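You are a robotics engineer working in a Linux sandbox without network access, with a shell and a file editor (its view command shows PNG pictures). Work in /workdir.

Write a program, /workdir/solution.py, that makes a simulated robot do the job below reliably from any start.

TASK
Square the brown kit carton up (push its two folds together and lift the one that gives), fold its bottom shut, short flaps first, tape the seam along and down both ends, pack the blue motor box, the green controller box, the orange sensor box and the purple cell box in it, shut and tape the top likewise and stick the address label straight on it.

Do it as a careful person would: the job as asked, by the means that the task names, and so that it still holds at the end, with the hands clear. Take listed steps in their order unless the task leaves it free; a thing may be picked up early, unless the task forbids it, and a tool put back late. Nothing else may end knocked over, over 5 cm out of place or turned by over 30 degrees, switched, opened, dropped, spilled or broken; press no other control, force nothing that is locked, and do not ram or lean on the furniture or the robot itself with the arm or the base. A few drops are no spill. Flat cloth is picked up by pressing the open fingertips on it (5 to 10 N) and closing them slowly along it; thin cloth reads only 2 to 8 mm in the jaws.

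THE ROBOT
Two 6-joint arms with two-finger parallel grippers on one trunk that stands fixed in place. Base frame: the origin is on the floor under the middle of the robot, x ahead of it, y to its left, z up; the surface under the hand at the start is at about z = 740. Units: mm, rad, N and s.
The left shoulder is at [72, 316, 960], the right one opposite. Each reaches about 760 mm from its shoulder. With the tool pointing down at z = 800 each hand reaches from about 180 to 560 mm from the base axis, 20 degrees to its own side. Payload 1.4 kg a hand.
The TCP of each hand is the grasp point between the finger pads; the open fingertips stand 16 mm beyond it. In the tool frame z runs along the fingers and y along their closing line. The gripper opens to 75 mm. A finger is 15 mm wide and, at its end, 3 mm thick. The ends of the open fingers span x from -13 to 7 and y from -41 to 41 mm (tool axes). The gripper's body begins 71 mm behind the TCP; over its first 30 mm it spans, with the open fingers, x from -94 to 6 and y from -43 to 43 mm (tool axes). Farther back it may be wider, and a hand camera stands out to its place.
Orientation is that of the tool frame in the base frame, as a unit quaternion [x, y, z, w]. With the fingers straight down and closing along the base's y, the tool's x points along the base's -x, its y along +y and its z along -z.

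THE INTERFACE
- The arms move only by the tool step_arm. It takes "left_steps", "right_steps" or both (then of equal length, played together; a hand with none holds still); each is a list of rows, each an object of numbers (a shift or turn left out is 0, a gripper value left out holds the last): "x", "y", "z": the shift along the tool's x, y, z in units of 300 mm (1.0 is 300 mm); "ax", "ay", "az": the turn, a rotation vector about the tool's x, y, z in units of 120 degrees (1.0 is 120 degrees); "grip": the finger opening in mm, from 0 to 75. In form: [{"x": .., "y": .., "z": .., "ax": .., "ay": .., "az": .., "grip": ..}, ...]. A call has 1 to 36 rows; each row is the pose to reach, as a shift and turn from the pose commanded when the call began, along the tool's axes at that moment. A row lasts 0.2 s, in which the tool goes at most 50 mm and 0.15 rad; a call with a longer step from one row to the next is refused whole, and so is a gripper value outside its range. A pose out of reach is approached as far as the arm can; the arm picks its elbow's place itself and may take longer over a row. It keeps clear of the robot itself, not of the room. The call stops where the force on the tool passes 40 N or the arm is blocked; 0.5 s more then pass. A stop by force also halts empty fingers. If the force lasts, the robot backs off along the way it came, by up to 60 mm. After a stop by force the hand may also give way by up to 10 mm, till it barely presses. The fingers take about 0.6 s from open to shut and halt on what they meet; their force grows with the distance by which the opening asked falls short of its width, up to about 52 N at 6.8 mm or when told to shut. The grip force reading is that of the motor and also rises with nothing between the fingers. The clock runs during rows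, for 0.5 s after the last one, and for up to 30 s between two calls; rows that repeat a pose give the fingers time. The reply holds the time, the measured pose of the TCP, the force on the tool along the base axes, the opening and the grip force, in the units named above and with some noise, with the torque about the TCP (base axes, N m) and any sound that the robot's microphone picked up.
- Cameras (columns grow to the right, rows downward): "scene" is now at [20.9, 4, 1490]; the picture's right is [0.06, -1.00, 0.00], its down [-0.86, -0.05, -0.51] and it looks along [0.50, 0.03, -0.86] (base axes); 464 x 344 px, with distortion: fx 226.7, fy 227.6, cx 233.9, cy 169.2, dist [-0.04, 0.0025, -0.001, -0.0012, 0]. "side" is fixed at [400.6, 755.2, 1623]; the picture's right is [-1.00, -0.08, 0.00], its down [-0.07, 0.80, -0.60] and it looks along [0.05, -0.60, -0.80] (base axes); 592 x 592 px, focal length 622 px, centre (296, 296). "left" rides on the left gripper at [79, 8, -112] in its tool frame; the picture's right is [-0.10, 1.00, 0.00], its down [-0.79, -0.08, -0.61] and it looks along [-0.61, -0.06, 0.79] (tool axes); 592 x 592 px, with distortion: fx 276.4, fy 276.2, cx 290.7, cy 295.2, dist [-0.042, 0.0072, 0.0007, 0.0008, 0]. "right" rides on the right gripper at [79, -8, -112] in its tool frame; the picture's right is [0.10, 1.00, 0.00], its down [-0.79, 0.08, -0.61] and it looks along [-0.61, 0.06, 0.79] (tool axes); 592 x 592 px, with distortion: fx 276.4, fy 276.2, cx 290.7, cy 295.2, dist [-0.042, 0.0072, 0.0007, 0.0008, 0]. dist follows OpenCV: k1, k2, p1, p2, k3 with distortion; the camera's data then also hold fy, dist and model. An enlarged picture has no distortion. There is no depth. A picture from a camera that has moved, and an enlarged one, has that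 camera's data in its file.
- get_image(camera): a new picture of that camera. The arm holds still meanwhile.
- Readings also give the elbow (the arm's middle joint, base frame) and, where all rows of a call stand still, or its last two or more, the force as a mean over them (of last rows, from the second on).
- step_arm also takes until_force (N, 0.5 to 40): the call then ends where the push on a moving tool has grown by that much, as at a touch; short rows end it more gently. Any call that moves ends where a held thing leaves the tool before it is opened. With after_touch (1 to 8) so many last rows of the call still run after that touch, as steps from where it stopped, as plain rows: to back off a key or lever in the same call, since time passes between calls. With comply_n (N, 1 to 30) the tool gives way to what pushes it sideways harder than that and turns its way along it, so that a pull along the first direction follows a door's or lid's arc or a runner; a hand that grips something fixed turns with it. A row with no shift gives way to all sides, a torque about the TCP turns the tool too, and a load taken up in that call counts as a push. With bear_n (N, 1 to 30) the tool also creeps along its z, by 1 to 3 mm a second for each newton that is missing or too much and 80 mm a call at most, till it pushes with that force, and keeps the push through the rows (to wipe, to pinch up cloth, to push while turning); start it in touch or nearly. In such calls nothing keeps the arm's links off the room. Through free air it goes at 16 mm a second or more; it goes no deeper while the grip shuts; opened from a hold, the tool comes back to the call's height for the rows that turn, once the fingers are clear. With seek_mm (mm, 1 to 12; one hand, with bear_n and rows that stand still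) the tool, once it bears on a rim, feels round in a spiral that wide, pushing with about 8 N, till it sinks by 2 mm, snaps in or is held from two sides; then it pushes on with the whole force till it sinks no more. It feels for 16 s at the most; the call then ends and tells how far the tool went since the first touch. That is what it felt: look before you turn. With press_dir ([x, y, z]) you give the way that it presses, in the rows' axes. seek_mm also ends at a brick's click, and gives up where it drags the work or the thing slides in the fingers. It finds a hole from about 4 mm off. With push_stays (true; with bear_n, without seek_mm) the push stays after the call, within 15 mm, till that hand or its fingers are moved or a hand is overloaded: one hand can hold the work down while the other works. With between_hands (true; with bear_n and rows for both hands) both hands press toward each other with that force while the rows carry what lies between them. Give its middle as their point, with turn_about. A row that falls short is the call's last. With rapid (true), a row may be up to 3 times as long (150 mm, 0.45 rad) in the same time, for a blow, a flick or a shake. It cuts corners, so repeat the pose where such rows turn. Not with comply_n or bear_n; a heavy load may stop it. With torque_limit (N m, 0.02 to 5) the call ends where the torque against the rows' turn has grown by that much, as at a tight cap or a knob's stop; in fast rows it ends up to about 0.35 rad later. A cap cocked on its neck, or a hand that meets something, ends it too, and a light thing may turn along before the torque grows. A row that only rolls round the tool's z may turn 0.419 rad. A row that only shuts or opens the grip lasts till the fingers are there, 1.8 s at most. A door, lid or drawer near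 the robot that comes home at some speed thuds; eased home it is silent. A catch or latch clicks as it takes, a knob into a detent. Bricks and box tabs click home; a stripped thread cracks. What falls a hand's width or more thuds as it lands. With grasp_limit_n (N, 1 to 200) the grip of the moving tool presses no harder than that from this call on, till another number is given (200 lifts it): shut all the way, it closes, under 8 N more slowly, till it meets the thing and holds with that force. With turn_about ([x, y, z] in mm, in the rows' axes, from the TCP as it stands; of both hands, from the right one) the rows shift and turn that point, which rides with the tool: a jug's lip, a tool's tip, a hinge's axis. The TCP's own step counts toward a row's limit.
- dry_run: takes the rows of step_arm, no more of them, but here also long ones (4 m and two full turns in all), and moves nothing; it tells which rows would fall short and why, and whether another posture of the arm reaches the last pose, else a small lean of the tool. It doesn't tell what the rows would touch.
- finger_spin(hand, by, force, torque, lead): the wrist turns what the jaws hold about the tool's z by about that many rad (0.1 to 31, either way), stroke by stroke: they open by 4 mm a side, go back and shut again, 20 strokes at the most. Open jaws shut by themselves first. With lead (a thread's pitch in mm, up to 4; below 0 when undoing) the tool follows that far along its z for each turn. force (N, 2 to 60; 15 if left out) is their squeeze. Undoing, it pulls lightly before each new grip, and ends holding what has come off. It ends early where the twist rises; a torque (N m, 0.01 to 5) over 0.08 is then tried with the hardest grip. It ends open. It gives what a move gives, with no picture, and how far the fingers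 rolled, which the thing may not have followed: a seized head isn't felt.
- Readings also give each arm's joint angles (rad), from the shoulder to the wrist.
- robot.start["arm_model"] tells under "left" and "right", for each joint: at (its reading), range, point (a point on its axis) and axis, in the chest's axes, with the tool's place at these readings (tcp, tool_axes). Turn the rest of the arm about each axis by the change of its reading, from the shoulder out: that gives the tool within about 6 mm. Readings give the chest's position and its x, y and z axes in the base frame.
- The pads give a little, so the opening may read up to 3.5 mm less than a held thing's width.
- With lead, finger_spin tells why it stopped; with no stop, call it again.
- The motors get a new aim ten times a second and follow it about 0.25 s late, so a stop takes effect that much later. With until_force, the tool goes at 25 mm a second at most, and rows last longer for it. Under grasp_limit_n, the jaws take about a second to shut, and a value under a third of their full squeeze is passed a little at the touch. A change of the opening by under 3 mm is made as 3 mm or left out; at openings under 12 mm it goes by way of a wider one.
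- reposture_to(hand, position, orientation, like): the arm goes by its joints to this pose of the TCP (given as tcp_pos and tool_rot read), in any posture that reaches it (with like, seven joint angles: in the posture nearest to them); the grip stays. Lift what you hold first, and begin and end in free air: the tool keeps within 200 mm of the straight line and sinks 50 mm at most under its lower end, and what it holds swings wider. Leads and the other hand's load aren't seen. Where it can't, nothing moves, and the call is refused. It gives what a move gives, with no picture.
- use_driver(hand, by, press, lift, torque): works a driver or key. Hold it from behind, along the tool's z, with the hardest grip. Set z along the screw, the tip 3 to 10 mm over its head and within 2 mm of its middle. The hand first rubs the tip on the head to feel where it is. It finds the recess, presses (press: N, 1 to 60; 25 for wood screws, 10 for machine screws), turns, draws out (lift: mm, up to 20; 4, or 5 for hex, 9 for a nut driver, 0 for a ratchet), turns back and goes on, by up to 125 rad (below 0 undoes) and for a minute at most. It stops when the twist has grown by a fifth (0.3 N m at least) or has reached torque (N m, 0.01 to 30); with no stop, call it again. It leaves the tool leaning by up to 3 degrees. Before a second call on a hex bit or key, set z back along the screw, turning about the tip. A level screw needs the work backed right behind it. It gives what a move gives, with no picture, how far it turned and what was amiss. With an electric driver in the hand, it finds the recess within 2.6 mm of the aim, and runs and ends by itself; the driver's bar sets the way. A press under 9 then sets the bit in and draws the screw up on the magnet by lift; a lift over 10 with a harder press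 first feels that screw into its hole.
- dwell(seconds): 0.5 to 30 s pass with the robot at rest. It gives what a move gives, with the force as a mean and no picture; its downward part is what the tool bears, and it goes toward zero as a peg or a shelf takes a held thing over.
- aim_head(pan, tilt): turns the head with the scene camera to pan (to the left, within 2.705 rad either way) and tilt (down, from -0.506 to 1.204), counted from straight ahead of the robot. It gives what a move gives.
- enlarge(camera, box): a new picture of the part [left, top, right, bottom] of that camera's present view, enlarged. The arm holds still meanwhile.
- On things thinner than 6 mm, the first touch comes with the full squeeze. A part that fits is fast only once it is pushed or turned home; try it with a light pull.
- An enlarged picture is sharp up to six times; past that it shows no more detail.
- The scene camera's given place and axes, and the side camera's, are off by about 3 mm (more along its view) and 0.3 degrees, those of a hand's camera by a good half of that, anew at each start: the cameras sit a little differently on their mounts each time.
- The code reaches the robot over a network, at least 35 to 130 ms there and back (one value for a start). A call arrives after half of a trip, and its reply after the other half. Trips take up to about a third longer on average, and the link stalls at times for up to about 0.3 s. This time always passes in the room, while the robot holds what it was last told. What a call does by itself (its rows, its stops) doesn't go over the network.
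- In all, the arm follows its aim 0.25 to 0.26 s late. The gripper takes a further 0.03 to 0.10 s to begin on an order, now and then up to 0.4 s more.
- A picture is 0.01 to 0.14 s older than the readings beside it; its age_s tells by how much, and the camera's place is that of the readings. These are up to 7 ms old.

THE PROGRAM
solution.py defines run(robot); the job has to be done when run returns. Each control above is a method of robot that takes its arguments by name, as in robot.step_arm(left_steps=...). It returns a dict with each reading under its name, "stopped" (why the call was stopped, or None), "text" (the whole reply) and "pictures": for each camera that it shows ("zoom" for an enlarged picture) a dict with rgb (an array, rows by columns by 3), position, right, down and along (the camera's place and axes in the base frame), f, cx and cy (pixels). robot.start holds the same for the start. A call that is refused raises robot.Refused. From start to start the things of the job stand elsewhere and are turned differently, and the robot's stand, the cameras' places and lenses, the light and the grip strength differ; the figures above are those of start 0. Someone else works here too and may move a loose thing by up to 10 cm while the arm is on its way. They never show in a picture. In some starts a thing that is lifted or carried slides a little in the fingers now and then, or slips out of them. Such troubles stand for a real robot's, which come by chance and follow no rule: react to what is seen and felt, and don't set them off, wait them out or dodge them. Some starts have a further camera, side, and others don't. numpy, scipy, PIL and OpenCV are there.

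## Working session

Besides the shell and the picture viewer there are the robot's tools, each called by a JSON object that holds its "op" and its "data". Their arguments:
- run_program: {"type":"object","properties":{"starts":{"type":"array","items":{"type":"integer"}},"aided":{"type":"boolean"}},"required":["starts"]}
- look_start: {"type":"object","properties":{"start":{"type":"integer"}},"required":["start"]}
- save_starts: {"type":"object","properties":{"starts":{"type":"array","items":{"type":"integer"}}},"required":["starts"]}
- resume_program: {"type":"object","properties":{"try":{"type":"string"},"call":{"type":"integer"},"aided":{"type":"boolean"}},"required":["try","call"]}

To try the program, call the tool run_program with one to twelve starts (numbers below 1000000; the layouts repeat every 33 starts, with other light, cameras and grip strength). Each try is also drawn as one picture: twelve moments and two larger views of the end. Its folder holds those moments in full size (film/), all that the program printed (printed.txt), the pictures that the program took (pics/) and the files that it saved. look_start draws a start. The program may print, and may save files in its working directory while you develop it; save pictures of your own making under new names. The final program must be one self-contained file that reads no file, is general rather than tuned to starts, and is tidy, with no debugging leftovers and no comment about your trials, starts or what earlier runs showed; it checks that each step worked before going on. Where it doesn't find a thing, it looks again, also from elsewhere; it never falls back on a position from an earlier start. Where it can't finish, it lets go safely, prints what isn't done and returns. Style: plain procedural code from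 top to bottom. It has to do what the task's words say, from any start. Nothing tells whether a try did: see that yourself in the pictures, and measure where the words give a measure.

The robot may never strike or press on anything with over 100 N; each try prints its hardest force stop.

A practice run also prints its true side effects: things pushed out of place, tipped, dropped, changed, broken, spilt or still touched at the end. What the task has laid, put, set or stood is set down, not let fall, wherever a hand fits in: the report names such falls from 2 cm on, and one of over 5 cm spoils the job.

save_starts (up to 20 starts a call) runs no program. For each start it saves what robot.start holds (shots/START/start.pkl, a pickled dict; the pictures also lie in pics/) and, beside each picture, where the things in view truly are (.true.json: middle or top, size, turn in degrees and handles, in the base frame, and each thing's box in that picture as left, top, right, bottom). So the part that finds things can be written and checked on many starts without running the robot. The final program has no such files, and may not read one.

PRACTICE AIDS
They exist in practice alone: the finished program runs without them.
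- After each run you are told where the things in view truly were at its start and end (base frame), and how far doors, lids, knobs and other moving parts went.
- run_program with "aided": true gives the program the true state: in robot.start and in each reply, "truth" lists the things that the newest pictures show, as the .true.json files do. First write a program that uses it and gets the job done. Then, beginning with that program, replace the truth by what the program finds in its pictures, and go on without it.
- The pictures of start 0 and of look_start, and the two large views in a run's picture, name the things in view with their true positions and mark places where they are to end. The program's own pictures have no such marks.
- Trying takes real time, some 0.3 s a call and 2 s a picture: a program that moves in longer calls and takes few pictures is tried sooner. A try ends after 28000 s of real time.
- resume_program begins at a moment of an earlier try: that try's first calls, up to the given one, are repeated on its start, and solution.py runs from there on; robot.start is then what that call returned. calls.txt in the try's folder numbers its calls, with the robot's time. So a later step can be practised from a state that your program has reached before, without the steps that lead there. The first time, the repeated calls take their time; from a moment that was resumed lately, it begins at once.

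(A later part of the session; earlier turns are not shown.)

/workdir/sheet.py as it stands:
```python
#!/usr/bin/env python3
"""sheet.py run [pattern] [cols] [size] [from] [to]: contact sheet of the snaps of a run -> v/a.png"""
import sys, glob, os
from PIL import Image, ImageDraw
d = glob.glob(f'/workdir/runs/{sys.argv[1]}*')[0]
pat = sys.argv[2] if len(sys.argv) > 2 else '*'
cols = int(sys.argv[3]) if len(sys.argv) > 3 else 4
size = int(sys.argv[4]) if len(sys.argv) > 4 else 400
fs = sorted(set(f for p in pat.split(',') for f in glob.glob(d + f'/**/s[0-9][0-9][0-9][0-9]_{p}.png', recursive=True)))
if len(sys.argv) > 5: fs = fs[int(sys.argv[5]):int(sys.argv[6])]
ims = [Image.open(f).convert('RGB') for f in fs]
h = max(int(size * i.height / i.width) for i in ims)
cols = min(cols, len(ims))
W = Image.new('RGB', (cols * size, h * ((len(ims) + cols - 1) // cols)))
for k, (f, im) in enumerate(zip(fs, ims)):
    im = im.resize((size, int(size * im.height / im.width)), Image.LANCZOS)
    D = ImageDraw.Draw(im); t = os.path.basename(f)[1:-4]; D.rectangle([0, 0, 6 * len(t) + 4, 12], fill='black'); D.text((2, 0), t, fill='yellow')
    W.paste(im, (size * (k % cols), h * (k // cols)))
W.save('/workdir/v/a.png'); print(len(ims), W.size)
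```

```bash
cd /workdir && cat runs/078*/out.txt | cut -c1-260; ./sheet.py 078 '*' 5 360
```

```text
bring [ 462.3   94.6 -176.5   90. ] [ 400.  100. -105.   90.] 17.718721742051862
slide [ 462.3   94.6 -176.5   90. ] [ 400.  100. -105.   90.] right [1, 1, 40] 40.0
[265] stayed [-2.1 -2.   0.1 -0.1] 53/57
[268] pinched r tip [420.3  14.2 883.3] off [ 1.4 -1.4  1.8] roff [ 0.1 -0.1 -0.2] F [1.7 0.7 0.3] w 3.0 m 0.82 
[269] slid r tip [462.1  33.2 885.5] off [ 0.2 -1.1 -0.9] roff [-0.4 -0.3 -0.6] F [-6.7 -2.4 -1.9] w 3.0 m 0.55 
[273] SEEN upright [ 400.    94.5 -105.2   87.9] share 0.99 TRUE upright [398.4  93.7 254.1  87.4] rms 0.5 err [   1.6    0.7 -359.3    0.4]
pick blue 180 0 0 27.316692595181703
[275] SEEN blue [431.6 507.   48. ] ([431.0, 501.0, 762.0], -42.0, 0)
[277] at l tip [416.5 491.  760.4] off [-0.  -0.1  3.7] roff [-0.  -0.3  0.4] F [ 0.3 -0.1  1. ] w 75.0 m 0.67 
[278] gripped l tip [415.8 490.5 758.8] off [-0.7 -0.5  2. ] roff [ 0.3 -0.1 -0. ] F [-3.3 -2.5  0.7] w 49.0 m 0.67 
[280] lifted carton ([473.0, 76.0, 792.0], -106.0, 90) bbf=90.5 btf=1.0 fbf=90.6 ltf=1.2 lw=87.5
[282] stayed [ 0.5  0.8 -0.4 -0.5] 103/103
[285] entering l tip [426.7  92.3 865.5] off [ 0.5 -1.1  1.7] roff [-0.1 -0.3  0.1] F [-1.7  0.2 -0.5] w 49.0 m 0.29 
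[286] entering carton ([473.0, 76.0, 792.0], -106.0, 90) btf=1.0 bw=92.5 fbf=90.6 lbf=100.6 ltf=1.2 lw=87.5 rw=87.5
[289] in l tip [441.2  97.6 772.1] off [ 2.6 -4.6  4.5] roff [-0.6 -0.8 -0. ] F [ 0.8 -0.5  1.4] w 49.0 m 0.32 
[290] in carton ([473.0, 76.0, 792.0], -106.0, 90) bbf=90.5 bw=92.5 fbf=90.5 lbf=94.4 ltf=1.2 lw=87.5 rbf=97.1 rw=87.5
[('blue ', [447.0, 111.0, 763.0], -18.0, 7), ('green', [499.0, 429.0, 759.0], -49.0, 0), ('orang', [354.0, 425.0, 760.0], -51.0, 0), ('purpl', [424.0, 353.0, 759.0], -40.0, 0)] [443.7 118.8 773.3   1. ]
== mark blue call 294 t 396.4
[296] SEEN upright [ 399.7   94.9 -105.3   86.8] share 1.00 TRUE upright [398.4  93.7 254.1  87.4] rms 0.5 err [   1.3    1.2 -359.4   -0.6]
pick green 180 0 0 45.51201166715895
[298] SEEN green [501.1 433.3  41.2] ([499.0, 429.0, 759.0], -49.0, 0)
[301] at l tip [479.7 416.1 752.4] off [-0.7 -2.2  0.5] roff [-0.   0.2  0. ] F [-0.5 -0.9 -0.7] w 75.0 m 0.48 
[302] gripped l tip [480.5 417.  752.8] off [ 0.1 -1.2  0.9] roff [-0.1 -0.   0.1] F [-4.8 -1.7  1.1] w 52.9 m 0.48 
[304] lifted carton ([473.0, 76.0, 792.0], -106.0, 90) bbf=90.5 btf=1.0 bw=92.5 fbf=90.5 ltf=1.2 lw=87.5
[306] stayed [ 0.6  0.7 -0.3 -0.1] 104/104
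[309] entering l tip [383.9 103.9 856.4] off [-0.4  0.6  0.9] roff [-0.3  0.1 -0.1] F [-1.1  0.8 -0.9] w 52.9 m 0.22 
[310] entering carton ([473.0, 76.0, 792.0], -106.0, 90) bbf=90.5 btf=1.0 bw=92.5 fbf=90.5 ltf=1.2 lw=87.5 rw=87.5
[313] in l tip [396.7 101.4 778.6] off [ 29.1 -22.   25.2] roff [-4.1 -6.4 -0.9] F [ 3.2 -1.7  8.4] w 52.9 m 0.35 
[314] in carton ([473.0, 76.0, 792.0], -106.0, 90) bbf=90.4 btf=1.0 bw=92.5 fbf=90.4 lbf=90.1 lw=87.5 rbf=96.1 rw=87.5
[('blue ', [451.0, 108.0, 761.0], -20.0, 5), ('green', [400.0, 123.0, 758.0], -18.0, 4), ('orang', [354.0, 425.0, 760.0], -51.0, 0), ('purpl', [424.0, 353.0, 759.0], -40.0, 0)] [385.7 139.2 767.6   1. ]
== mark green call 318 t 430.4
[320] SEEN upright [ 399.5   95.  -105.4   86.5] share 0.99 TRUE upright [398.4  93.7 254.1  87.4] rms 0.5 err [   1.1    1.2 -359.5   -0.9]
pick orange 180 0 0 28.823761929154948
[322] SEEN orange [ 353.2  425.8 -139.9] ([354.0, 425.0, 760.0], -51.0, 0)
[324] at l tip [364.2 436.3 754.7] off [-1.4  1.5  2.7] roff [ 0.1 -0.1 -0.3] F [-0.1 -0.7 -0.2] w 75.0 m 0.62 
[325] gripped l tip [363.9 435.8 753.6] off [-1.7  1.   1.6] roff [ 0.1 -0.1 -0. ] F [ 1.9  1.6 -0.4] w 43.9 m 0.62 
[327] lifted carton ([473.0, 76.0, 792.0], -106.0, 90) bbf=90.4 btf=1.0 bw=92.5 fbf=90.4 lbf=90.1 ltf=1.2 lw=87.5
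[329] stayed [ 0.7  0.6 -0.3 -0. ] 105/105
[331] entering l tip [420.7  69.4 861.5] off [ 2.9 -2.4  5.2] roff [-0.6 -1.  -0.1] F [-2.8  1.9  0.1] w 43.9 m 0.34 
[332] entering carton ([473.0, 76.0, 792.0], -106.0, 90) bbf=90.4 btf=1.0 bw=92.5 fbf=90.4 ltf=1.2 rbf=96.1 rw=87.5
[335] in l tip [433.7  49.3 773.6] off [12.8 -8.4 19.3] roff [-2.3 -3.  -0.4] F [2.1 0.5 3.7] w 43.9 m 0.30 
[336] in carton ([473.0, 76.0, 792.0], -106.0, 90) bbf=90.4 bw=92.5 fbf=90.4 lbf=90.3 lw=87.5 rbf=96.1 rw=87.5
[('blue ', [452.0, 107.0, 761.0], -19.0, 5), ('green', [398.0, 123.0, 758.0], -18.0, 4), ('orang', [434.0, 33.0, 760.0], -14.0, 1), ('purpl', [424.0, 353.0, 759.0], -40.0, 0)] [422.5  39.9 770.4   1. ]
== mark orange call 340 t 463.5
[342] SEEN upright [ 399.5   95.2 -105.4   86.4] share 1.00 TRUE upright [398.4  94.  254.1  87.5] rms 0.6 err [   1.1    1.2 -359.6   -1. ]
pick purple 180 0 0 45.027754120629936
[344] SEEN purple [422.5 355.1  50.2] ([424.0, 353.0, 759.0], -40.0, 0)
[346] at l tip [432.1 367.9 752.9] off [0.5 1.7 3.2] roff [ 0.1 -0.4 -0.6] F [ 0.2  0.7 -0.2] w 75.0 m 0.57 
[347] gripped l tip [431.9 367.  751.8] off [0.2 0.8 2. ] roff [ 0.2 -0.1  0. ] F [ 0.1  0.8 -0.3] w 39.8 m 0.57 
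[349] lifted carton ([473.0, 76.0, 792.0], -106.0, 90) bbf=90.4 btf=1.0 bw=92.5 fbf=90.3 lbf=90.1 ltf=1.2 lw=87.5
[351] stayed [ 0.5  0.5 -0.3  0. ] 105/105
[353] entering l tip [378.6  81.6 855. ] off [1.3 0.1 4.4] roff [-0.6 -0.5  0.2] F [ 0.5 -0.6  1.7] w 39.8 m 0.33 
[354] entering carton ([473.0, 76.0, 792.0], -106.0, 90) bbf=90.4 btf=1.0 bw=92.5 fbf=90.3 ltf=1.2 rbf=90.8 rw=87.5
[357] in l tip [406.8  66.6 786.7] off [54.3 -7.7 35.3] roff [ -4.4 -10.2   1.9] F [2.8 2.2 4.9] w 39.8 m 0.31 
[358] in carton ([473.0, 75.0, 792.0], -106.0, 90) bbf=90.3 btf=1.0 bw=92.5 fbf=90.3 ftf=-1.4 lbf=90.0 rbf=90.3 rw=87.5
[('blue ', [452.0, 107.0, 761.0], -19.0, 5), ('green', [398.0, 122.0, 758.0], -18.0, 4), ('orang', [435.0, 33.0, 759.0], -14.0, 0), ('purpl', [385.0, 51.0, 777.0], -13.0, 43)] [362.5  56.6 765.8   1. ]
== mark purple call 362 t 497.3
[364] SEEN upright [ 399.5   94.6 -105.5   86.5] share 1.00 TRUE upright [398.2  93.3 254.   87.5] rms 0.4 err [   1.3    1.3 -359.5   -1. ]
== mark packed call 364 t 503.3
[366] stayed [-0.4 -0.5  0.2  0.1] 125/125
[368] 6 5.5 {'l': ([0.0, 1.0], 0.5), 'r': ([-3.0, -3.0], 0.5)} carton ([473.0, 75.0, 792.0], -106.0, 90) btf=1.0 bw=92.5 ftf=-1.4 lbf=90.0 ltf=6.8 lw=87.5 rbf=90.0 rtf=7.8 rw=87.5
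[369] 20 5.5 {'l': ([-4.0, -0.0], 0.5), 'r': ([-5.0, -9.0], 0.5)} carton ([473.0, 75.0, 792.0], -106.0, 90) btf=1.0 bw=92.5 ftf=-1.4 lbf=90.0 ltf=24.0 lw=87.5 rbf=90.0 rtf=25.2 rw=87.5
[370] 35 4.9 {'l': ([-2.0, 3.0], 0.6), 'r': ([-1.0, -7.0], 0.0)} carton ([473.0, 75.0, 792.0], -106.0, 90) btf=1.0 bw=92.5 ftf=-1.4 lbf=90.0 ltf=37.6 lw=87.5 rbf=90.0 rtf=36.9 rw=87.5
[371] 50 4.8 {'l': ([1.0, 2.0], 1.1), 'r': ([1.0, -7.0], -0.4)} carton ([473.0, 75.0, 792.0], -106.0, 90) btf=1.0 bw=92.5 ftf=-1.4 lbf=90.0 ltf=49.9 lw=87.5 rbf=90.0 rtf=51.1 rw=87.5
[373] 68 5.1 {'l': ([-1.0, -1.0], 0.5), 'r': ([1.0, -6.0], 0.5)} carton ([481.0, 73.0, 792.0], -104.0, 90) bw=92.5 ftf=-1.3 lbf=90.0 ltf=67.1 lw=87.5 rbf=90.0 rtf=69.7 rw=87.5
[374] 86 4.9 {'l': ([-1.0, -4.0], 0.4), 'r': ([1.0, -8.0], 0.1)} carton ([481.0, 73.0, 792.0], -104.0, 90) bw=92.5 ftf=-1.3 lbf=90.0 ltf=90.9 lw=87.5 rbf=90.0 rtf=91.7 rw=87.5
[375] 105 4.3 {'l': ([2.0, -1.0], -0.0), 'r': ([-1.0, 0.0], -0.7)} carton ([481.0, 73.0, 792.0], -104.0, 90) bw=92.5 ftf=-1.3 lbf=90.0 ltf=110.7 lw=87.5 rbf=90.0 rtf=117.7 rw=87.5
[376] 125 4.3 {'l': ([1.0, 2.0], -0.1), 'r': ([-8.0, 3.0], -0.9)} carton ([481.0, 73.0, 792.0], -104.0, 90) bbf=90.3 bw=92.5 fbf=90.3 lbf=90.0 ltf=131.1 lw=87.5 rbf=90.0 rtf=144.6 rw=87.5
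[378] deep carton ([481.0, 73.0, 792.0], -104.0, 90) bbf=90.3 bw=92.5 fbf=90.3 lbf=90.0 ltf=157.2 lw=87.5 rbf=90.0 rtf=152.1 rw=87.5
[382] SEEN upright [ 407.1   90.4 -104.1   86.6] share 0.99 TRUE upright [405.8  88.9 255.4  87.5] rms 0.3 err [   1.3    1.5 -359.5   -0.9]
[383] short carton ([481.0, 73.0, 792.0], -104.0, 90) ltf=95.9 lw=87.5
== mark short call 383 t 538.7
22 (1800, 1800)
```

```bash
cd /workdir && cat src/base.py src/clear.py
```

```text
import itertools
import math
import numpy as np
import cv2
from scipy.spatial.transform import Rotation

HANDS = ("left", "right")
SIDE = {"left": 1.0, "right": -1.0}
TABLE = 740.0
X, Y, Z = np.eye(3)
S = {}


class Trouble(Exception):
    """A step that cannot be finished."""


# ---------------------------------------------------------------- geometry

def vec(*a):
    return np.array(a, float)


def unit(v):
    v = np.asarray(v, float)
    return v / np.linalg.norm(v)


def spin(w):
    """The rotation by a rotation vector in rad."""
    return cv2.Rodrigues(np.asarray(w, float))[0]


def rot(axis, deg):
    return spin(unit(axis) * math.radians(deg))


def rotvec(R):
    return Rotation.from_matrix(R).as_rotvec()


def pose(p, R=np.eye(3)):
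    T = np.eye(4)
    T[:3, :3] = R
    T[:3, 3] = p
    return T


def inv(T):
    return pose(-T[:3, :3].T @ T[:3, 3], T[:3, :3].T)


def at(T, p):
    return np.asarray(p, float) @ T[:3, :3].T + T[:3, 3]


def nudge(x):
    """A small change of pose from three shifts in mm and three turns in degrees."""
    return pose(x[:3], spin(np.radians(x[3:6])))


def shifted(T, d):
    return pose(T[:3, 3] + np.asarray(d, float), T[:3, :3])


def turned(T, point, axis, deg):
    R = rot(axis, deg)
    return pose(point + R @ (T[:3, 3] - point), R @ T[:3, :3])


def tool_axes(z, x):
    """Tool orientation with the fingers along z and the hand camera toward x."""
    z = unit(z)
    y = unit(np.cross(z, x))
    return np.column_stack([np.cross(y, z), y, z])


def blend(A, B, t):
    w = rotvec(A[:3, :3].T @ B[:3, :3])
    return pose(A[:3, 3] + t * (B[:3, 3] - A[:3, 3]), A[:3, :3] @ spin(w * t))


def gap(A, B):
    return np.linalg.norm(A[:3, 3] - B[:3, 3]), np.linalg.norm(rotvec(A[:3, :3].T @ B[:3, :3]))


# ---------------------------------------------------------------- kinematics

LOW = vec(-2.583, -1.536, 0.035, -1.536, 0.035, -2.059)
HIGH = vec(3.019, 2.059, 3.054, 1.536, 3.107, 2.059)
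WRIST = vec(-44.0, 0.0, -166.3)
UPPER, FORE, FORE_BEND, NECK = 264.0, math.hypot(60, 245), math.atan2(60, 245), 74.0
TIP = vec(-3.0, 0.0, 16.0)
STIFF = vec(80, 80, 80, 10, 11, 10)
FLEX = np.radians([0.06, 0.06, 0.06, 0.5, 0.5, 0.5])


def chain(hand, q):
    """Points and axes of the six joints, and the tool pose, for joint angles q."""
    s = SIDE[hand]
    points = np.array([[60, 0, 919], [80, 0, 960], [80, 0, 1224], [20, 0, 1469], [20, 0, 1543], [20, 0, 1543.0]])
    points[:, 1] = 300 * s
    axes = np.array([-s * Z, Y, Y, Y, -s * X, Y])
    T = pose([64, 133.7 * s, 1543], np.column_stack([X, s * Z, -s * Y]))
    for i in range(5, -1, -1):
        R = spin(axes[i] * q[i])
        points[i + 1:] = (points[i + 1:] - points[i]) @ R.T + points[i]
        axes[i + 1:] = axes[i + 1:] @ R.T
        T = pose(R @ (T[:3, 3] - points[i]) + points[i], R @ T[:3, :3])
    return points, axes, T


def joints_for(hand, T):
    """Joint angles for a tool pose and their least distance from a limit in rad (below 0: out of reach)."""
    s = SIDE[hand]
    w = at(T, WRIST) - vec(60, 300 * s, 960)
    swing = math.atan2(w[1], w[0])
    c, n = math.cos(swing), math.sin(swing)
    R = np.array([[c, n, 0], [-n, c, 0], [0, 0, 1]]) @ T[:3, :3]
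    z = R[:, 2]
    q5 = math.acos(max(-1, min(1, -s * z[1])))
    pitch = math.atan2(z[0], z[2])
    if pitch < -1.0:
        pitch += 2 * math.pi
    out = math.hypot(w[0], w[1]) - 20 - NECK * math.sin(pitch)
    up = w[2] - NECK * math.cos(pitch)
    d = math.hypot(out, up)
    bend = math.acos(max(-1, min(1, (d * d - UPPER ** 2 - FORE ** 2) / (2 * UPPER * FORE))))
    q2 = math.atan2(out, up) - math.atan2(FORE * math.sin(bend), UPPER + FORE * math.cos(bend))
    q3 = bend + FORE_BEND
    ref = vec(math.cos(pitch), 0, -math.sin(pitch))
    q6 = math.atan2(-s * np.cross(ref, R[:, 0]) @ z, ref @ R[:, 0])
    q = vec(-s * swing, q2, q3, pitch - q2 - q3, q5, q6)
    margin = min((q - LOW).min(), (HIGH - q).min(), (UPPER + FORE - d) / 150)
    return q, margin


def weight_torque(hand, q):
    """What the arm's own weight does to each joint, in N m."""
    points, axes, T = chain(hand, q)
    centres = np.vstack([points[1], (points[1:4] + points[2:5]) / 2, points[4], at(T, [-27, 0, -101])])
    weights = vec(0, 13.7, 9.8, 4.4, 3.9, 7.2)
    total = np.cumsum(weights[::-1])[::-1]
    levers = np.cumsum((centres * weights[:, None])[::-1], 0)[::-1] - total[:, None] * points
    return (axes[:, 1] * levers[:, 0] - axes[:, 0] * levers[:, 1]) / 1000


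def true_pose(hand, q, error=None):
    """Where the tool truly is at motor angles q; error holds the joints' zero errors and the arm's base error."""
    error = S["error"][hand] if error is None else error
    base = pose([60, 300 * SIDE[hand], 920])
    T = chain(hand, q + np.radians(error[:6]) + FLEX * weight_torque(hand, q))[2]
    return base @ nudge(error[6:12]) @ inv(base) @ T


def motor_joints(hand, T):
    """Motor angles that put the tool truly at T, and their least distance from a limit."""
    error = S["error"][hand]
    base = pose([60, 300 * SIDE[hand], 920])
    q, margin = joints_for(hand, base @ inv(nudge(error[6:12])) @ inv(base) @ T)
    q = q - np.radians(error[:6]) - FLEX * weight_torque(hand, q)
    straight = 1 - math.cos(max(0.0, q[2] - FORE_BEND) / 2)
    return q, min(margin, (q - LOW).min(), (HIGH - q).min(), straight * 3.4)


def reach_margin(hand, poses):
    return min(motor_joints(hand, T)[1] for T in poses)


def tip_pose(point, R, tip=TIP):
    return pose(np.asarray(point, float) - R @ tip, R)


def give(hand, q, push, point):
    """How far each joint has to be wound up for the tool to exert push (N) at one of its points."""
    points, axes, T = chain(hand, q)
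    return (axes * np.cross(at(T, point) - points, np.asarray(push, float))).sum(1) / 1000 * (1 / STIFF + FLEX)


def pressing(hand, T, push, point=TIP):
    """The pose to command so that the soft arm rests at T while it exerts push (N) at a point of the tool."""
    q = motor_joints(hand, T)[0]
    return true_pose(hand, q + give(hand, q, push, point))


def carrying(hand, q):
    """Motor angles that make up for the weight of what the hand holds."""
    weight, point = S["load"].get(hand, (0.0, TIP))
    return q + give(hand, q, weight * Z, point) if weight else q


# ---------------------------------------------------------------- moving

def begin(robot):
    S["robot"] = robot
    S["reply"] = robot.start
    S["error"] = {h: np.zeros(12) for h in HANDS}
    S["load"], S["held"], S["places"], S["flaps"] = {}, {}, {}, {}
    S["edge"] = 150
    S["things"] = {"table": [(pose([600, 0, TABLE - 50]), vec(450, 900, 50))]}
    S["sent"] = {h: read_pose(h) for h in HANDS}
    S["aim"] = {h: where(h) for h in HANDS}


def read_pose(hand):
    r = S["reply"]
    return pose(r[hand + "_tcp_pos"], Rotation.from_quat(r[hand + "_tool_rot"]).as_matrix())


def under_load(hand, q):
    """Motor angles q with the give of the links under what the hand is pressing on."""
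    return q - FLEX * STIFF * (joints_for(hand, S["sent"][hand])[0] - q)


def where(hand):
    return true_pose(hand, under_load(hand, joints_for(hand, read_pose(hand))[0]))


def force(hand):
    return np.array(S["reply"][hand + "_wrist_force"], float)


def width(hand):
    return S["reply"][hand + "_width"]


def call(name, **args):
    r = getattr(S["robot"], name)(**args)
    if "left_tcp_pos" in r:
        S["reply"] = r
    return r


def row_for(start, T, grip):
    D = inv(start) @ T
    row = dict(zip(("x", "y", "z"), map(float, D[:3, 3] / 300)))
    row.update(zip(("ax", "ay", "az"), map(float, rotvec(D[:3, :3]) / math.radians(120))))
    if grip is not None:
        row["grip"] = float(grip)
    return row


def move(paths, speed=200.0, turn=0.68, grips=None, hold=0, **options):
    """Takes the hands through their lists of poses together; tells why it stopped early, or None."""
    paths = {h: ([p] if isinstance(p, np.ndarray) and p.ndim == 2 else list(p)) for h, p in paths.items()}
    grips = grips or {}
    for h in grips:
        paths.setdefault(h, [S["aim"][h]])
    last = {h: S["aim"][h] for h in paths}
    aims = []
    for k in range(max(len(p) for p in paths.values())):
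        goal = {h: p[min(k, len(p) - 1)] for h, p in paths.items()}
        gaps = [gap(last[h], goal[h]) for h in paths]
        n = max(1, math.ceil(max(max(d / speed, a / turn) for d, a in gaps) / 0.2 - 1e-6))
        aims += [{h: blend(last[h], goal[h], (i + 1) / n) for h in paths} for i in range(n)]
        last = goal
    aims += [last] * hold
    if speed > 225 or turn > 0.7:
        options["rapid"] = True
    rows = []
    for aim in aims:
        solved = {h: motor_joints(h, T) for h, T in aim.items()}
        for h, (q, margin) in solved.items():
            if margin < 0:
                raise Trouble(f"the {h} hand can't reach {aim[h][:3, 3].round()} with joints {np.degrees(q).round()}")
        rows.append({h: chain(h, carrying(h, q))[2] for h, (q, margin) in solved.items()})
    first = 0
    while first < len(rows):
        end = first + 1
        while end < min(len(rows), first + 36) and all(gap(S["sent"][h], T)[1] < 2.0 for h, T in rows[end].items()):
            end += 1
        steps = {h + "_steps": [row_for(S["sent"][h], row[h], grips.get(h)) for row in rows[first:end]] for h in paths}
        reply = call("step_arm", **steps, **options)
        if reply["stopped"] or "as far as the arm can" in reply["text"]:
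            for h in paths:
                S["sent"][h] = read_pose(h)
                S["aim"][h] = where(h)
            return reply["stopped"] or "out of reach"
        S["sent"].update(rows[end - 1])
        S["aim"].update(aims[end - 1])
        first = end
    return None


def settle(goals, within=1.5, tries=2):
    """Makes up for the joints' friction till the fingertips are at their goals."""
    for _ in range(tries):
        off = {h: at(T, TIP) - at(where(h), TIP) for h, T in goals.items()}
        paths = {h: shifted(S["aim"][h], d * min(1.0, 8 / np.linalg.norm(d))) for h, d in off.items() if np.linalg.norm(d) > within}
        if not paths:
            return
        move(paths)


# ---------------------------------------------------------------- keeping clear

def hand_balls(opening):
    """Balls (x, y, z, radius in the tool frame) that mark out a hand."""
    balls = []
    for z, back, thick in ((16, -10, 3), (0, -22, 6), (-17, -40, 12), (-32, -60, 20), (-43, -96, 27), (-66, -96, 27)):
        balls += [(x, s * (opening / 2 + thick), z, 0) for s in (-1, 1) for x in np.linspace(back, 6, 1 + math.ceil((6 - back) / 26))]
    balls += [(x, y, -74, 10) for x in (-85, -57, -30, -3) for y in (-34, 0, 34)]
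    balls += [(-44, 0, z, 31) for z in (-105, -135, -165, -185)]
    return np.array(balls + [(10, 0, -118, 8), (40, 0, -118, 8), (79, 0, -117, 23)], float)


def arm_balls(hand, T, opening):
    """Balls in the base frame that mark out an arm with its tool at T."""
    points, own = chain(hand, joints_for(hand, T)[0])[0], hand_balls(opening)
    links = [np.column_stack([np.linspace(points[i], points[i + 1], n), np.full(n, r)]) for i, n, r in ((1, 7, 45), (2, 7, 42), (3, 3, 36))]
    own = np.vstack([own, S["held"].get(hand, np.zeros((0, 4)))])
    return np.vstack([np.column_stack([at(T, own[:, :3]), own[:, 3]]), *links])


def distance(balls, blocks):
    """The least distance from balls to blocks (pose, half size, and the radius of their upright edges)."""
    least = 1000.0
    for T, half, *radius in blocks:
        r = radius[0] if radius else 0.0
        d = np.abs((balls[:, :3] - T[:3, 3]) @ T[:3, :3]) - half + (r, r, 0)
        d = np.column_stack([np.linalg.norm(np.maximum(d[:, :2], 0), axis=1) + np.minimum(d[:, :2].max(1), 0) - r, d[:, 2]])
        least = min(least, (np.linalg.norm(np.maximum(d, 0), axis=1) + np.minimum(d.max(1), 0) - balls[:, 3]).min())
    return least


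def between(a, b):
    return (np.linalg.norm(a[:, None, :3] - b[None, :, :3], axis=2) - a[:, 3:] - b[:, 3]).min()


def room(hand, poses, opening=None, but=()):
    """How near an arm comes to the things on the table, but for some, at these poses."""
    opening = width(hand) if opening is None else opening
    return distance(np.vstack([arm_balls(hand, T, opening) for T in poses]), [b for name, t in S["things"].items() if name not in but for b in t])


def route(hand, B, opening):
    """Poses on a way by the joints to B, with the arm raised as far as the things in between need."""
    a, b = motor_joints(hand, S["aim"][hand])[0], motor_joints(hand, B)[0]
    enough = min(25, room(hand, [S["aim"][hand]], opening), room(hand, [B], opening)) - 3
    best = -1000, [B]
    for lifts in sorted(itertools.product((0, 0.15, 0.3, 0.5), repeat=2), key=sum):
        raised = [np.clip(q + lift * vec(0, -0.7, -0.6, 0.5, 0, 0), np.minimum(q, LOW + 0.15), np.maximum(q, HIGH - 0.15))
                  for q, lift in zip((a, b), lifts)]
        stops = [a, *raised, b]
        path = [true_pose(hand, p + (q - p) * t) for p, q in zip(stops, stops[1:])
                for t in np.linspace(0, 1, 1 + math.ceil(np.abs(q - p).max() / 0.11))[1:]][:-1] + [B]
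        if reach_margin(hand, path) >= 0:
            best = max(best, (room(hand, path, opening), path), key=lambda c: c[0])
            if best[0] >= enough:
                break
    if best[0] < enough: print('tight route',hand,best[0],enough)
    return best[1]


def travel(goals, grips=None, **options):
    """A quick move through free air; where the arms would meet on the way, one goes after the other."""
    opening = {h: max(width(h), (grips or {}).get(h, 0)) for h in HANDS}
    paths = {h: route(h, T, opening[h]) for h, T in goals.items()}
    plans = [[paths]]
    if len(paths) == 2:
        plans += [[{h: paths[h]} for h in order] for order in (HANDS, HANDS[::-1])]

    def apart(plan):
        now, least = dict(S["aim"]), 30.0
        for part in plan:
            for k in range(max(map(len, part.values()))):
                now.update({h: p[min(k, len(p) - 1)] for h, p in part.items()})
                least = min(least, between(*(arm_balls(h, now[h], opening[h]) for h in HANDS)))
        return least

    for part in max(plans, key=apart):
        stop = move(part, speed=380, turn=1.2, grips=grips, **options)
        if stop:
            return stop
```

```bash
cd /workdir && cat src/pack.py src/turn.py src/flaps.py
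```

```text
# ---------------------------------------------------------------- packing

# For each box: where it goes along the carton (toward the hand's camera), in which row (1: away from the robot),
# how far from its middle it is held, and how far the hand leans away from its camera.
SLOTS = {"blue": (-35, 1, 24, 0), "green": (-39, -1, 28, 0), "orange": (47, 1, -16, 13), "purple": (47, -1, -17, 13)}
FLOOR = TABLE + 2 * CARD


def box_hold(name, lean=0.0, roll=0.0):
    """The tool's pose in the frame of a box that it holds across."""
    return pose([SLOTS[name][2], 0, BOXES[name][0][2]], rot(X, roll) @ rot(Y, -SLOTS[name][3] - lean) @ tool_axes(-Z, X))


def leant(T, lean):
    """A pose of the left hand with the fingers turned so far away from the shoulder."""
    return pose(T[:3, 3], rot(np.cross(T[:3, 3] - (60, 300, 0), Z), lean) @ T[:3, :3])


def way_in(name, x):
    """The tool's poses from over the carton down to a box's place. The hand leans away from the wall, so the box lands on its inner edge."""
    along, row, _, pitch = SLOTS[name]
    frame, half = pose([x[0], x[1], FLOOR], rot(Z, x[2])), BOXES[name][0]
    side = row * np.sign(frame[:3, 1] @ (frame[:3, 3] - (60, 300, 0)))
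    across, slope = (44, 25) if row > 0 else (29, 15)
    edge = vec(0, -side * half[1], -half[2])
    last = pose(vec(along, side * across, 3) + edge * (1, 1, 0), rot(X, side * slope)) @ pose(-edge) @ box_hold(name)
    middle = shifted(last, vec(1.5 * pitch - 1.5, side * 0.8 * slope, 0) - last[:3, 3] * (1, 1, 0))
    way = []
    for up, most in ((185, 30), (140, 16), (95, 4)):
        choices = [leant(frame @ shifted(middle, up * Z), lean) for lean in np.linspace(0, most, 5)]
        way.append(max(choices, key=lambda T: min(0.12, reach_margin("left", [T]))))
    return way + [frame @ T for T in (shifted(middle, 25 * Z), shifted(last, 14 * Z), last)]


def packing_ease(x):
    return min(120 * reach_margin("left", way_in(name, x)) for name in SLOTS)


def look_closely(hand, name):
    """Looks at a thing with the camera of the hand that hovers over it, or else with the head's; tells how far it is from where it was."""
    before = S["places"][name]
    middle = before @ pose(ROLL - (35, 0, 0)) if name == "gun" else before
    T = see(name, picture(hand), round_about(middle, 150))
    if T is None:
        T = find(name, round_about(middle, 200))
    report_thing(name, T)
    if name in BOXES and T[:3, 0] @ before[:3, 0] < 0:
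        T = T @ pose(0 * Z, rot(Z, 180))
    return np.linalg.norm(at(it_is(name, T), 50 * np.eye(3)) - at(before, 50 * np.eye(3)), axis=1).max()


def pick_box(name):
    """Takes a box across with the left hand and lifts it; tells whether the hand holds it."""
    half = BOXES[name][0]

    def ease(how):
        T = S["places"][name] @ pose(0 * Z, rot(Z, how[0])) @ box_hold(name, *how[1:])
        return ease_of({"left": [T, shifted(T, 60 * Z)]}, 75, (name, "table"))

    tilts = sorted(itertools.product((0, -8, 8, -16, 16, -24, 24), (0, -7, 7, -14, 14, -21, 21)), key=lambda t: math.hypot(t[0], 1.5 * t[1]))
    score, (turn, lean, roll) = easiest([(turn, *tilt) for tilt in tilts for turn in (0, 180)], ease, 7)
    print('pick',name,turn,lean,roll,score)
    if score < -20:
        raise Trouble(f"the {name} box is out of reach")
    hold = pose(0 * Z, rot(Z, turn)) @ box_hold(name, lean, roll)
    travel({"left": shifted(S["places"][name] @ hold, 60 * Z), "right": PARK["right"]}, grips={"left": 75}, hold=1)
    if look_closely("left", name) > 18:
        return False
    T = S["places"][name] @ hold
    move({"left": [shifted(T, 30 * Z), T]}, speed=100)
    settle({"left": T}); show('at',['left'])
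    if where("left")[2, 3] < T[2, 3] + 6:
        move({}, grips={"left": 0}, grasp_limit_n=18); show('gripped',['left'])
    if abs(width("left") - 2 * half[1]) > 6:
        move({}, grips={"left": 75})
        move({"left": shifted(T, 60 * Z)})
        return False
    del S["things"][name]
    holding("left", inv(hold), np.pad(CORNERS * half, ((0, 0), (0, 1))), 0.8)
    move({"left": shifted(T, 60 * Z)}, speed=120); film('lifted',T[:3,3],300)
    return True


def pack_box(name):
    """Puts a box into the carton; tells whether it is in."""
    thick = 2 * BOXES[name][0][1]
    if not pick_box(name):
        return False
    for _ in range(3):
        way = way_in(name, S["carton"][1])
        if width("left") < thick - 6 or travel({"left": way[0]}) or carton_stayed(4):
            break
    if width("left") > thick - 6:
        move({"left": way[1:3]}, speed=100)
        settle({"left": way[2]}); show('entering',['left']); film('entering',way[2][:3,3],380)
        move({"left": way[3:]}, speed=80)
        settle({"left": way[-1]}); show('in',['left']); film('in',way[-1][:3,3]+60*Z,380); tipsnap('in','left',290,290)
    packed = width("left") > thick - 6
    S["held"], S["load"] = {}, {}
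    move({}, grips={"left": thick + 8})
    if packed:
        move({"left": way[-2::-1]}, speed=130); tipsnap('out','left',290,290); print([(n[:5],t['centre'],t['yaw'],t['tilt']) for n,t in truth().items() if n.endswith(' box')], way[-1]@inv(box_hold(name))[:,3])
    return packed


def pack():
    for name in SLOTS:
        for attempt in range(6):
            bring_carton(packing_ease, (400, 380, 420, 360, 440), (-105, -112, -120, -98))
            if pack_box(name):
                break
            if attempt or name not in S["things"]:
                find(name, round_about(S["places"][name], 250))
        else:
            raise Trouble(f"I can't get the {name} box into the carton")
        mark(name)
        find_carton()


# ---------------------------------------------------------------- turning the carton over

HEEL = vec(-10, 0, 16)


def squeeze_pose(point, inward, dip):
    """Both fingertips on an end wall, their line dip off the upright; the fingers stay nearly level, as they slide otherwise."""
    slant = max(math.radians(64), math.acos(min(1.0, 0.22 / math.sin(math.radians(np.clip(dip, 5, 90))))))
    ahead = np.cross(Z, inward) * -np.sign(inward[1])
    d = math.cos(math.radians(dip)) * ahead - math.sin(math.radians(dip)) * Z
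    return tip_pose(point, tool_axes(math.cos(slant) * d + math.sin(slant) * inward, -inward), HEEL)


def bearing(p):
    """The way from between the shoulders to a place, in degrees; both arms reach alike across it."""
    return math.degrees(math.atan2(p[1], p[0] - 60))


TURNS = {"lying": ("bottom up", -90, 90), "bottom up": ("on end", 0, -90), "on end": ("upright", 0, -90)}
SQUEEZE = 14.0


def plan_turn(stance, x, goal, facing, spot):
    """A quarter turn between the hands, which take the carton at a spot so far ahead of and above its middle, turn it to face
    a way, tip it over and set it down at goal. Gives how easy that is, the hands' poses along it, and the carton's numbers after it."""
    then, yaw, angle = TURNS[stance]
    skew = (x[2] - yaw - facing + 90) % 180 - 90
    level = pose(carton_pose(stance, x)[:3, 3], rot(Z, facing + skew))
    corners = np.vstack([at(inv(level) @ T, CORNERS * half) for T, half in tube(stance, x).values()])
    half, after = HALF[int(yaw == 0)], vec(*goal, facing + yaw, 90)

    def hold(hand, dip, t, straight=1.0, gap=0.0, push=0.0, up=0.0):
        R = rot(Z, facing + skew * (1 - straight)) @ rot(Y, angle * t)
        middle = vec(*(x[:2] + (t + straight) / 2 * (goal - x[:2])), TABLE + up - (corners @ R[2]).min())
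        own = np.interp(straight, (0, 1), (np.clip(facing + skew, *sorted((bearing(x) / 2 - 4, bearing(x) / 2 + 4))), facing))
        inward, front = -SIDE[hand] * R[:, 1], -SIDE[hand] * rot(Z, own) @ Y
        shear = spot[1] / math.tan(math.radians(x[3])) if push == 0 and t == 0 and stance == "lying" else 0
        point = middle + R @ vec(spot[0], -shear, spot[1]) - (half + gap + 20 * np.linalg.norm(inward - front)) * inward
        return pressing(hand, squeeze_pose(point, front, dip), push * inward + 0.03 * up * Z, HEEL)

    def dip_at(hand, t):
        for dip in range(114, 83, -6) if (angle < 0) == (t == 0) else range(15, 46, 6):
            if all(reach_margin(hand, [hold(hand, dip, t, *how)]) > 0.05 for how in ((t, 35, 0, 15), (1, 0, SQUEEZE, -6 * t), (1, 0, SQUEEZE, 25))):
                return dip

    ends = {h: (dip_at(h, 0), dip_at(h, 1)) for h in HANDS}
    if None in ends["left"] + ends["right"]:
        return -1000, None, None
    sweep = np.sign(angle) * min(78, *(abs(b - a) for a, b in ends.values()))

    def both(t, straight=1.0, **how):
        return {h: hold(h, (sum(ends[h]) - sweep) / 2 + sweep * t, t, straight, **how) for h in HANDS}

    keys = [both(0, 0, gap=20), both(0), both(1), both(1, gap=20)]
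    free = min(12, carton_room(then, after) - 5, *(room(h, [k[h] for k in keys], 40, ["carton"]) for h in HANDS))
    DEV['info']=(ends,sweep,round(free))
    return free + min(0.3 * abs(sweep), 1.5 * (abs(sweep) - 54)), both, after


def quarter_turn(near):
    """Tips the carton over between the hands to its next stance, near a place."""
    stance, x = S["carton"]
    spots = {"lying": [(-32, 10), (-32, 30)], "bottom up": [(30, 33)], "on end": [(31, 28), (31, 10)]}[stance]
    best = -1000, None, None
    for dx, dy, share, spot in itertools.product((0, -20, 25, 50), (0, -25, 25), (0.3, 0.8), spots):
        goal = near + (dx, dy)
        score, both, after = plan_turn(stance, x, goal, share * bearing(goal), spot)
        if score - 0.04 * math.hypot(dx, dy) > best[0]:
            best = score - 0.04 * math.hypot(dx, dy), both, after; DEV['best']=(round(score),DEV['info'],after,spot)
    _, both, after = best
    if both is None:
        raise Trouble("the carton is out of the hands' reach")
    print('turn',stance,DEV['best'])
    travel(both(0, 0, gap=35, up=15), grips={h: 40 for h in HANDS})
    if not carton_stayed(9):
        return
    together([both(0, 0, gap=18)], speed=120)
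    settle(both(0, 0, gap=18), 2.5)
    together([both(0, 0), both(0, 0, push=0.6 * SQUEEZE), both(0, 0.5, push=0.6 * SQUEEZE), both(0, push=SQUEEZE), both(0, push=SQUEEZE, up=25)], speed=80); show('lifted'); film('li')
    together([both(t, push=SQUEEZE, up=25) for t in np.linspace(0, 1, 7)[1:]], speed=120); show('turned'); film('tu')
    together([both(1, push=SQUEEZE * 0.7, up=-6)], speed=60); show('down'); film('do')
    together([both(1), both(1, gap=35, up=15)], speed=100)
    carton_is(TURNS[stance][0], after)
    find_carton([stance])


def slide(goal):
    """Pinches a standing long flap near one end and slides the carton over the table with it."""
    stance, x = S["carton"]

    def hold(side, end, lean, t):
        o, u, w = mouth(stance, x + t * (goal - x))
        return pose(o + side * (SHORT + CARD) / 2 * w + end * 60 * u + 54 * Z, rot(w, end * lean) @ tool_axes(-Z, end * u))

    def ease(choice):
        hand, *how = choice
        ways = [hold(*how, t) for t in np.linspace(0, 1, 5)]
        return min(40, ease_of({hand: ways + [shifted(T, 55 * Z) for T in ways[::4]]}, 50)) - abs(how[2] - 40) / 4

    score, (hand, *how) = easiest(itertools.product(HANDS, (-1, 1), (-1, 1), (40, 48, 20)), ease, 40)
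    print('slide',x,goal,hand,how,score)
    if score < -20:
        if np.abs(goal - x).max() < 15:
            raise Trouble("the carton is out of the hands' reach")
        return slide((x + goal) / 2)
    first, last = hold(*how, 0), hold(*how, 1)
    travel({**PARK, hand: shifted(first, 55 * Z)}, grips={hand: 50})
    if not carton_stayed(10):
        return
    move({hand: first}, speed=120)
    settle({hand: first}, 3)
    move({}, grips={hand: 0}, grasp_limit_n=25); show('pinched',[hand])
    if width(hand) > 1:
        move({hand: [hold(*how, t) for t in np.linspace(0, 1, 7)[1:]]}, speed=110, turn=0.6)
        settle({hand: last}, 3); show('slid',[hand])
        carton_is(stance, goal)
    move({}, grips={hand: 40})
    move({hand: shifted(S["aim"][hand], 55 * Z)})
    find_carton()


def bring_carton(ease, xs, yaws):
    """Slides the standing carton to the nearest place where a step is easy, if it isn't where it stands."""
    stance, x = S["carton"]

    def easy(x):
        free = carton_room(stance, x) - 5
        return free - 30 if free < -5 else min(free, ease(x))

    x = x - vec(0, 0, 180 * round((x[2] - yaws[0]) / 180), 0)
    carton_is(stance, x)
    places = sorted((vec(*p, x[3]) for p in itertools.product(xs, range(-80, 121, 20), yaws)),
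                    key=lambda p: np.linalg.norm((p - x)[:2]) + 3 * abs(p[0] - xs[0]) + 5 * abs(p[2] - yaws[0]))
    if min(yaws) - 3 < x[2] < max(yaws) + 3 and easy(x) > 6:
        return
    best, goal = easiest(places, easy, 11)
    print('bring',x,goal,best)
    for _ in range(5):
        x = S["carton"][1]
        if np.abs((x - goal) * (1, 1, 2, 0)).max() < 25 and easy(x) > min(best - 5, 3):
            return
        slide(goal)
    if easy(S["carton"][1]) < -30:
        raise Trouble("I can't slide the carton to where I can work on it")


# ---------------------------------------------------------------- folding flaps

def mouth(stance, x):
    """The middle of the carton's upper opening, the way along its seam (to the right or ahead) and the way across it."""
    return at(carton_pose(stance, x), [0, 0, 0]) + HIGH_WALL / 2 * Z, *heading(x[2])


def from_side(hand, u, lean, ahead):
    """Fingers pointing down, inward from the hand's own side and a little ahead, with the camera outward."""
    inward = SIDE[hand] * u
    return rot(u, ahead) @ tool_axes(math.sin(math.radians(lean)) * inward - math.cos(math.radians(lean)) * Z, -inward)


def on_flap(hinge, inward, angle, R, radius=None):
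    """A fingertip on the outside of a flap that is folded in by an angle: the tool's pose, and the ways into and along the flap."""
    a = math.radians(angle)
    along, into = math.cos(a) * Z + math.sin(a) * inward, math.cos(a) * inward - math.sin(a) * Z
    radius = radius or np.interp(angle, (-45, 0, 35, 60, 90), (75, 57, 62, 60, 54))
    return tip_pose(hinge + radius * along - np.interp(angle, (110, 165), (4, 11)) * into, R), np.array([into, along])


def on_short_flaps(o, u, w, angle):
    return {h: on_flap(o - SIDE[h] * (LONG + CARD) / 2 * u - CARD * Z + 12 * w, SIDE[h] * u, angle,
                       from_side(h, u, np.interp(angle, (110, 165), (30, 11)), 12)) for h in HANDS}


def on_long_flaps(o, u, w, angle):
    R = {"left": rot(Z, 25) @ from_side("left", -w, 55, 0), "right": from_side("right", -w, 50, 0)}
    return {h: on_flap(o - 10 * u + SIDE[h] * (SHORT + CARD) / 2 * w, -SIDE[h] * w, angle, R[h]) for h in HANDS}


def pushing(step, push=0.0, up=0.0):
    return {h: pressing(h, shifted(T, up * Z), push * ways[0]) for h, (T, ways) in step.items()}


def shortfall(hand, T, tip, ways):
    """How far a point of the tool lags behind its place along some ways, in mm and as the pushes in N that would make up for it."""
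    lag = ways @ (at(T, tip) - at(where(hand), tip))
    softness = np.array([ways @ (at(pressing(hand, T, way, tip), tip) - at(T, tip)) for way in ways])
    return lag, np.linalg.solve(softness.T, lag)


def fold(step, angles, push):
    """Both hands fold their flaps in, equally hard and as hard as the creases turn out to need; gives that push, or None if they stick."""
    slip = dict.fromkeys(HANDS, 0.5)
    for angle in angles:
        share = min(1.0, angle / 15)
        for _ in range(4):
            if move({h: pressing(h, T, vec(share * push, share * slip[h]) @ ways) for h, (T, ways) in step(angle).items()}, speed=110):
                return None
            lags = {h: shortfall(h, T, TIP, ways) for h, (T, ways) in step(angle).items()}
            if DEV.get('film')==2: snap('s','side',vec(420,0,900),420)
            tell('%d %.1f '%(angle,push)+str({h[0]:(lags[h][0].round().tolist(),round(float(slip[h]),1)) for h in HANDS}))
            if share < 1:
                break
            if push == 13 and sum(lag[0] for lag, _ in lags.values()) > 22:
                return None
            push = float(np.clip(push + 0.4 * sum(need[0] for _, need in lags.values()), 3, 13))
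            slip = {h: np.clip(slip[h] + 0.6 * lags[h][1][1], -2, 3) for h in HANDS}
            if max(lag.max() for lag, _ in lags.values()) < (8 if angle < 80 else 12):
                break
    return push


def back_off():
    """Takes the hands off whatever they press on, back along the fingers and up."""
    now = {h: where(h) for h in HANDS}
    move(now, speed=120)
    for h, T in now.items():
        away = [shifted(T, d) for d in (45 * Z - 35 * T[:3, 2], 25 * Z - 25 * T[:3, 2], 30 * Z, -30 * T[:3, 2], 0 * Z)]
        now[h] = easiest(away, lambda T: reach_margin(h, [T]), 0.02)[1]
    move(now, speed=120)


def short_flaps_ease(stance, x):
    steps = [pushing(on_short_flaps(*mouth(stance, x), angle), *how) for angle, *how in ((-35, 0, 50), (20, 7), (86, 7), (150, 6), (60, 0, 70))]
    return ease_of({h: [step[h] for step in steps] for h in HANDS}, 40)


def fold_short_flaps(end, seconds):
    """Folds both short flaps well past level and holds them there, so that they spring back to level. Tells whether they went in."""
    stance = S["carton"][0]
    bring_carton(lambda x: short_flaps_ease(stance, x), (410, 390, 430, 370, 450), (-90, -80, -100, -110))
    frame = mouth(*S["carton"])

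    def step(angle):
        return on_short_flaps(*frame, angle)

    travel(pushing(step(-35), 0, 50), grips={h: 40 for h in HANDS})
    if not carton_stayed():
        return False
    together([pushing(step(-35)), pushing(step(-12))], speed=100)
    push = fold(step, (6, 20, 35, 50), 5.5)
    if push:
        move({}, grips={h: 0 for h in HANDS})
        push = fold(step, (68, 86, 105, 125), push)
    if push:
        together([pushing(step(angle), push) for angle in (138, 150)], speed=110); film('deep')
        call("dwell", seconds=seconds)
        together([pushing(step(138)), pushing(step(120)), pushing(step(95)), pushing(step(60), 0, 20), pushing(step(60), 0, 70)], speed=120)
        S["flaps"].update({(wall, end): 92 for wall in SHORT_FLAPS})
    else:
        back_off()
    find_carton(); film('short')
    return bool(push)


def finger_across(o, u, w, beyond, push, up=0.0, along=-45.0):
    """The left fingers lying nearly flat over the left long flap, their tips so far beyond the seam."""
    T = tip_pose(o + along * u - beyond * w + (2 + up) * Z, rot(Z, 25) @ from_side("left", -w, 70, 0), EDGE)
    return pressing("left", T, -push * Z, EDGE)


def long_flaps_ease(stance, x):
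    frame = mouth(stance, x)
    steps = [pushing(on_long_flaps(*frame, angle), *how) for angle, *how in ((-28, 0, 40), (-10,), (18, 10), (90, 10))]
    keys = {h: [step[h] for step in steps] for h in HANDS}
    keys["left"] += [finger_across(*frame, 20, 24), finger_across(*frame, -48, 24, 0, 10)]
    return ease_of(keys, 70)


def fold_long_flaps(end):
    """Folds both long flaps down; the left fingers end across the seam and hold them there. Tells whether that worked."""
    o, u, w = mouth(*S["carton"])

    def step(angle):
        return on_long_flaps(o, u, w, angle)

    together([pushing(step(-28)), pushing(step(-10))], speed=100)
    if not fold(step, (6, 18, 30, 43, 58, 74, 90), 7.8):
        back_off()
        return False
    aside = on_flap(o + 45 * u - (SHORT + CARD) / 2 * w, w, 90, step(90)["right"][0][:3, :3], 48)[0]
    move({"left": finger_across(o, u, w, -28, 12), "right": pressing("right", aside, -14 * Z)}, speed=80); show('aside')
    move({"left": [finger_across(o, u, w, -14, 6, 9), finger_across(o, u, w, 20, 4, 16), finger_across(o, u, w, 20, 17)]}, speed=80); show('both')
    T = where("right")
    move({"right": [T, shifted(T, 25 * Z - 25 * w), shifted(T, 70 * Z - 110 * w)]}, speed=150)
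    S["flaps"].update({(wall, end): 90 for wall in WALLS})
    carton_is(*S["carton"])
    return True
```

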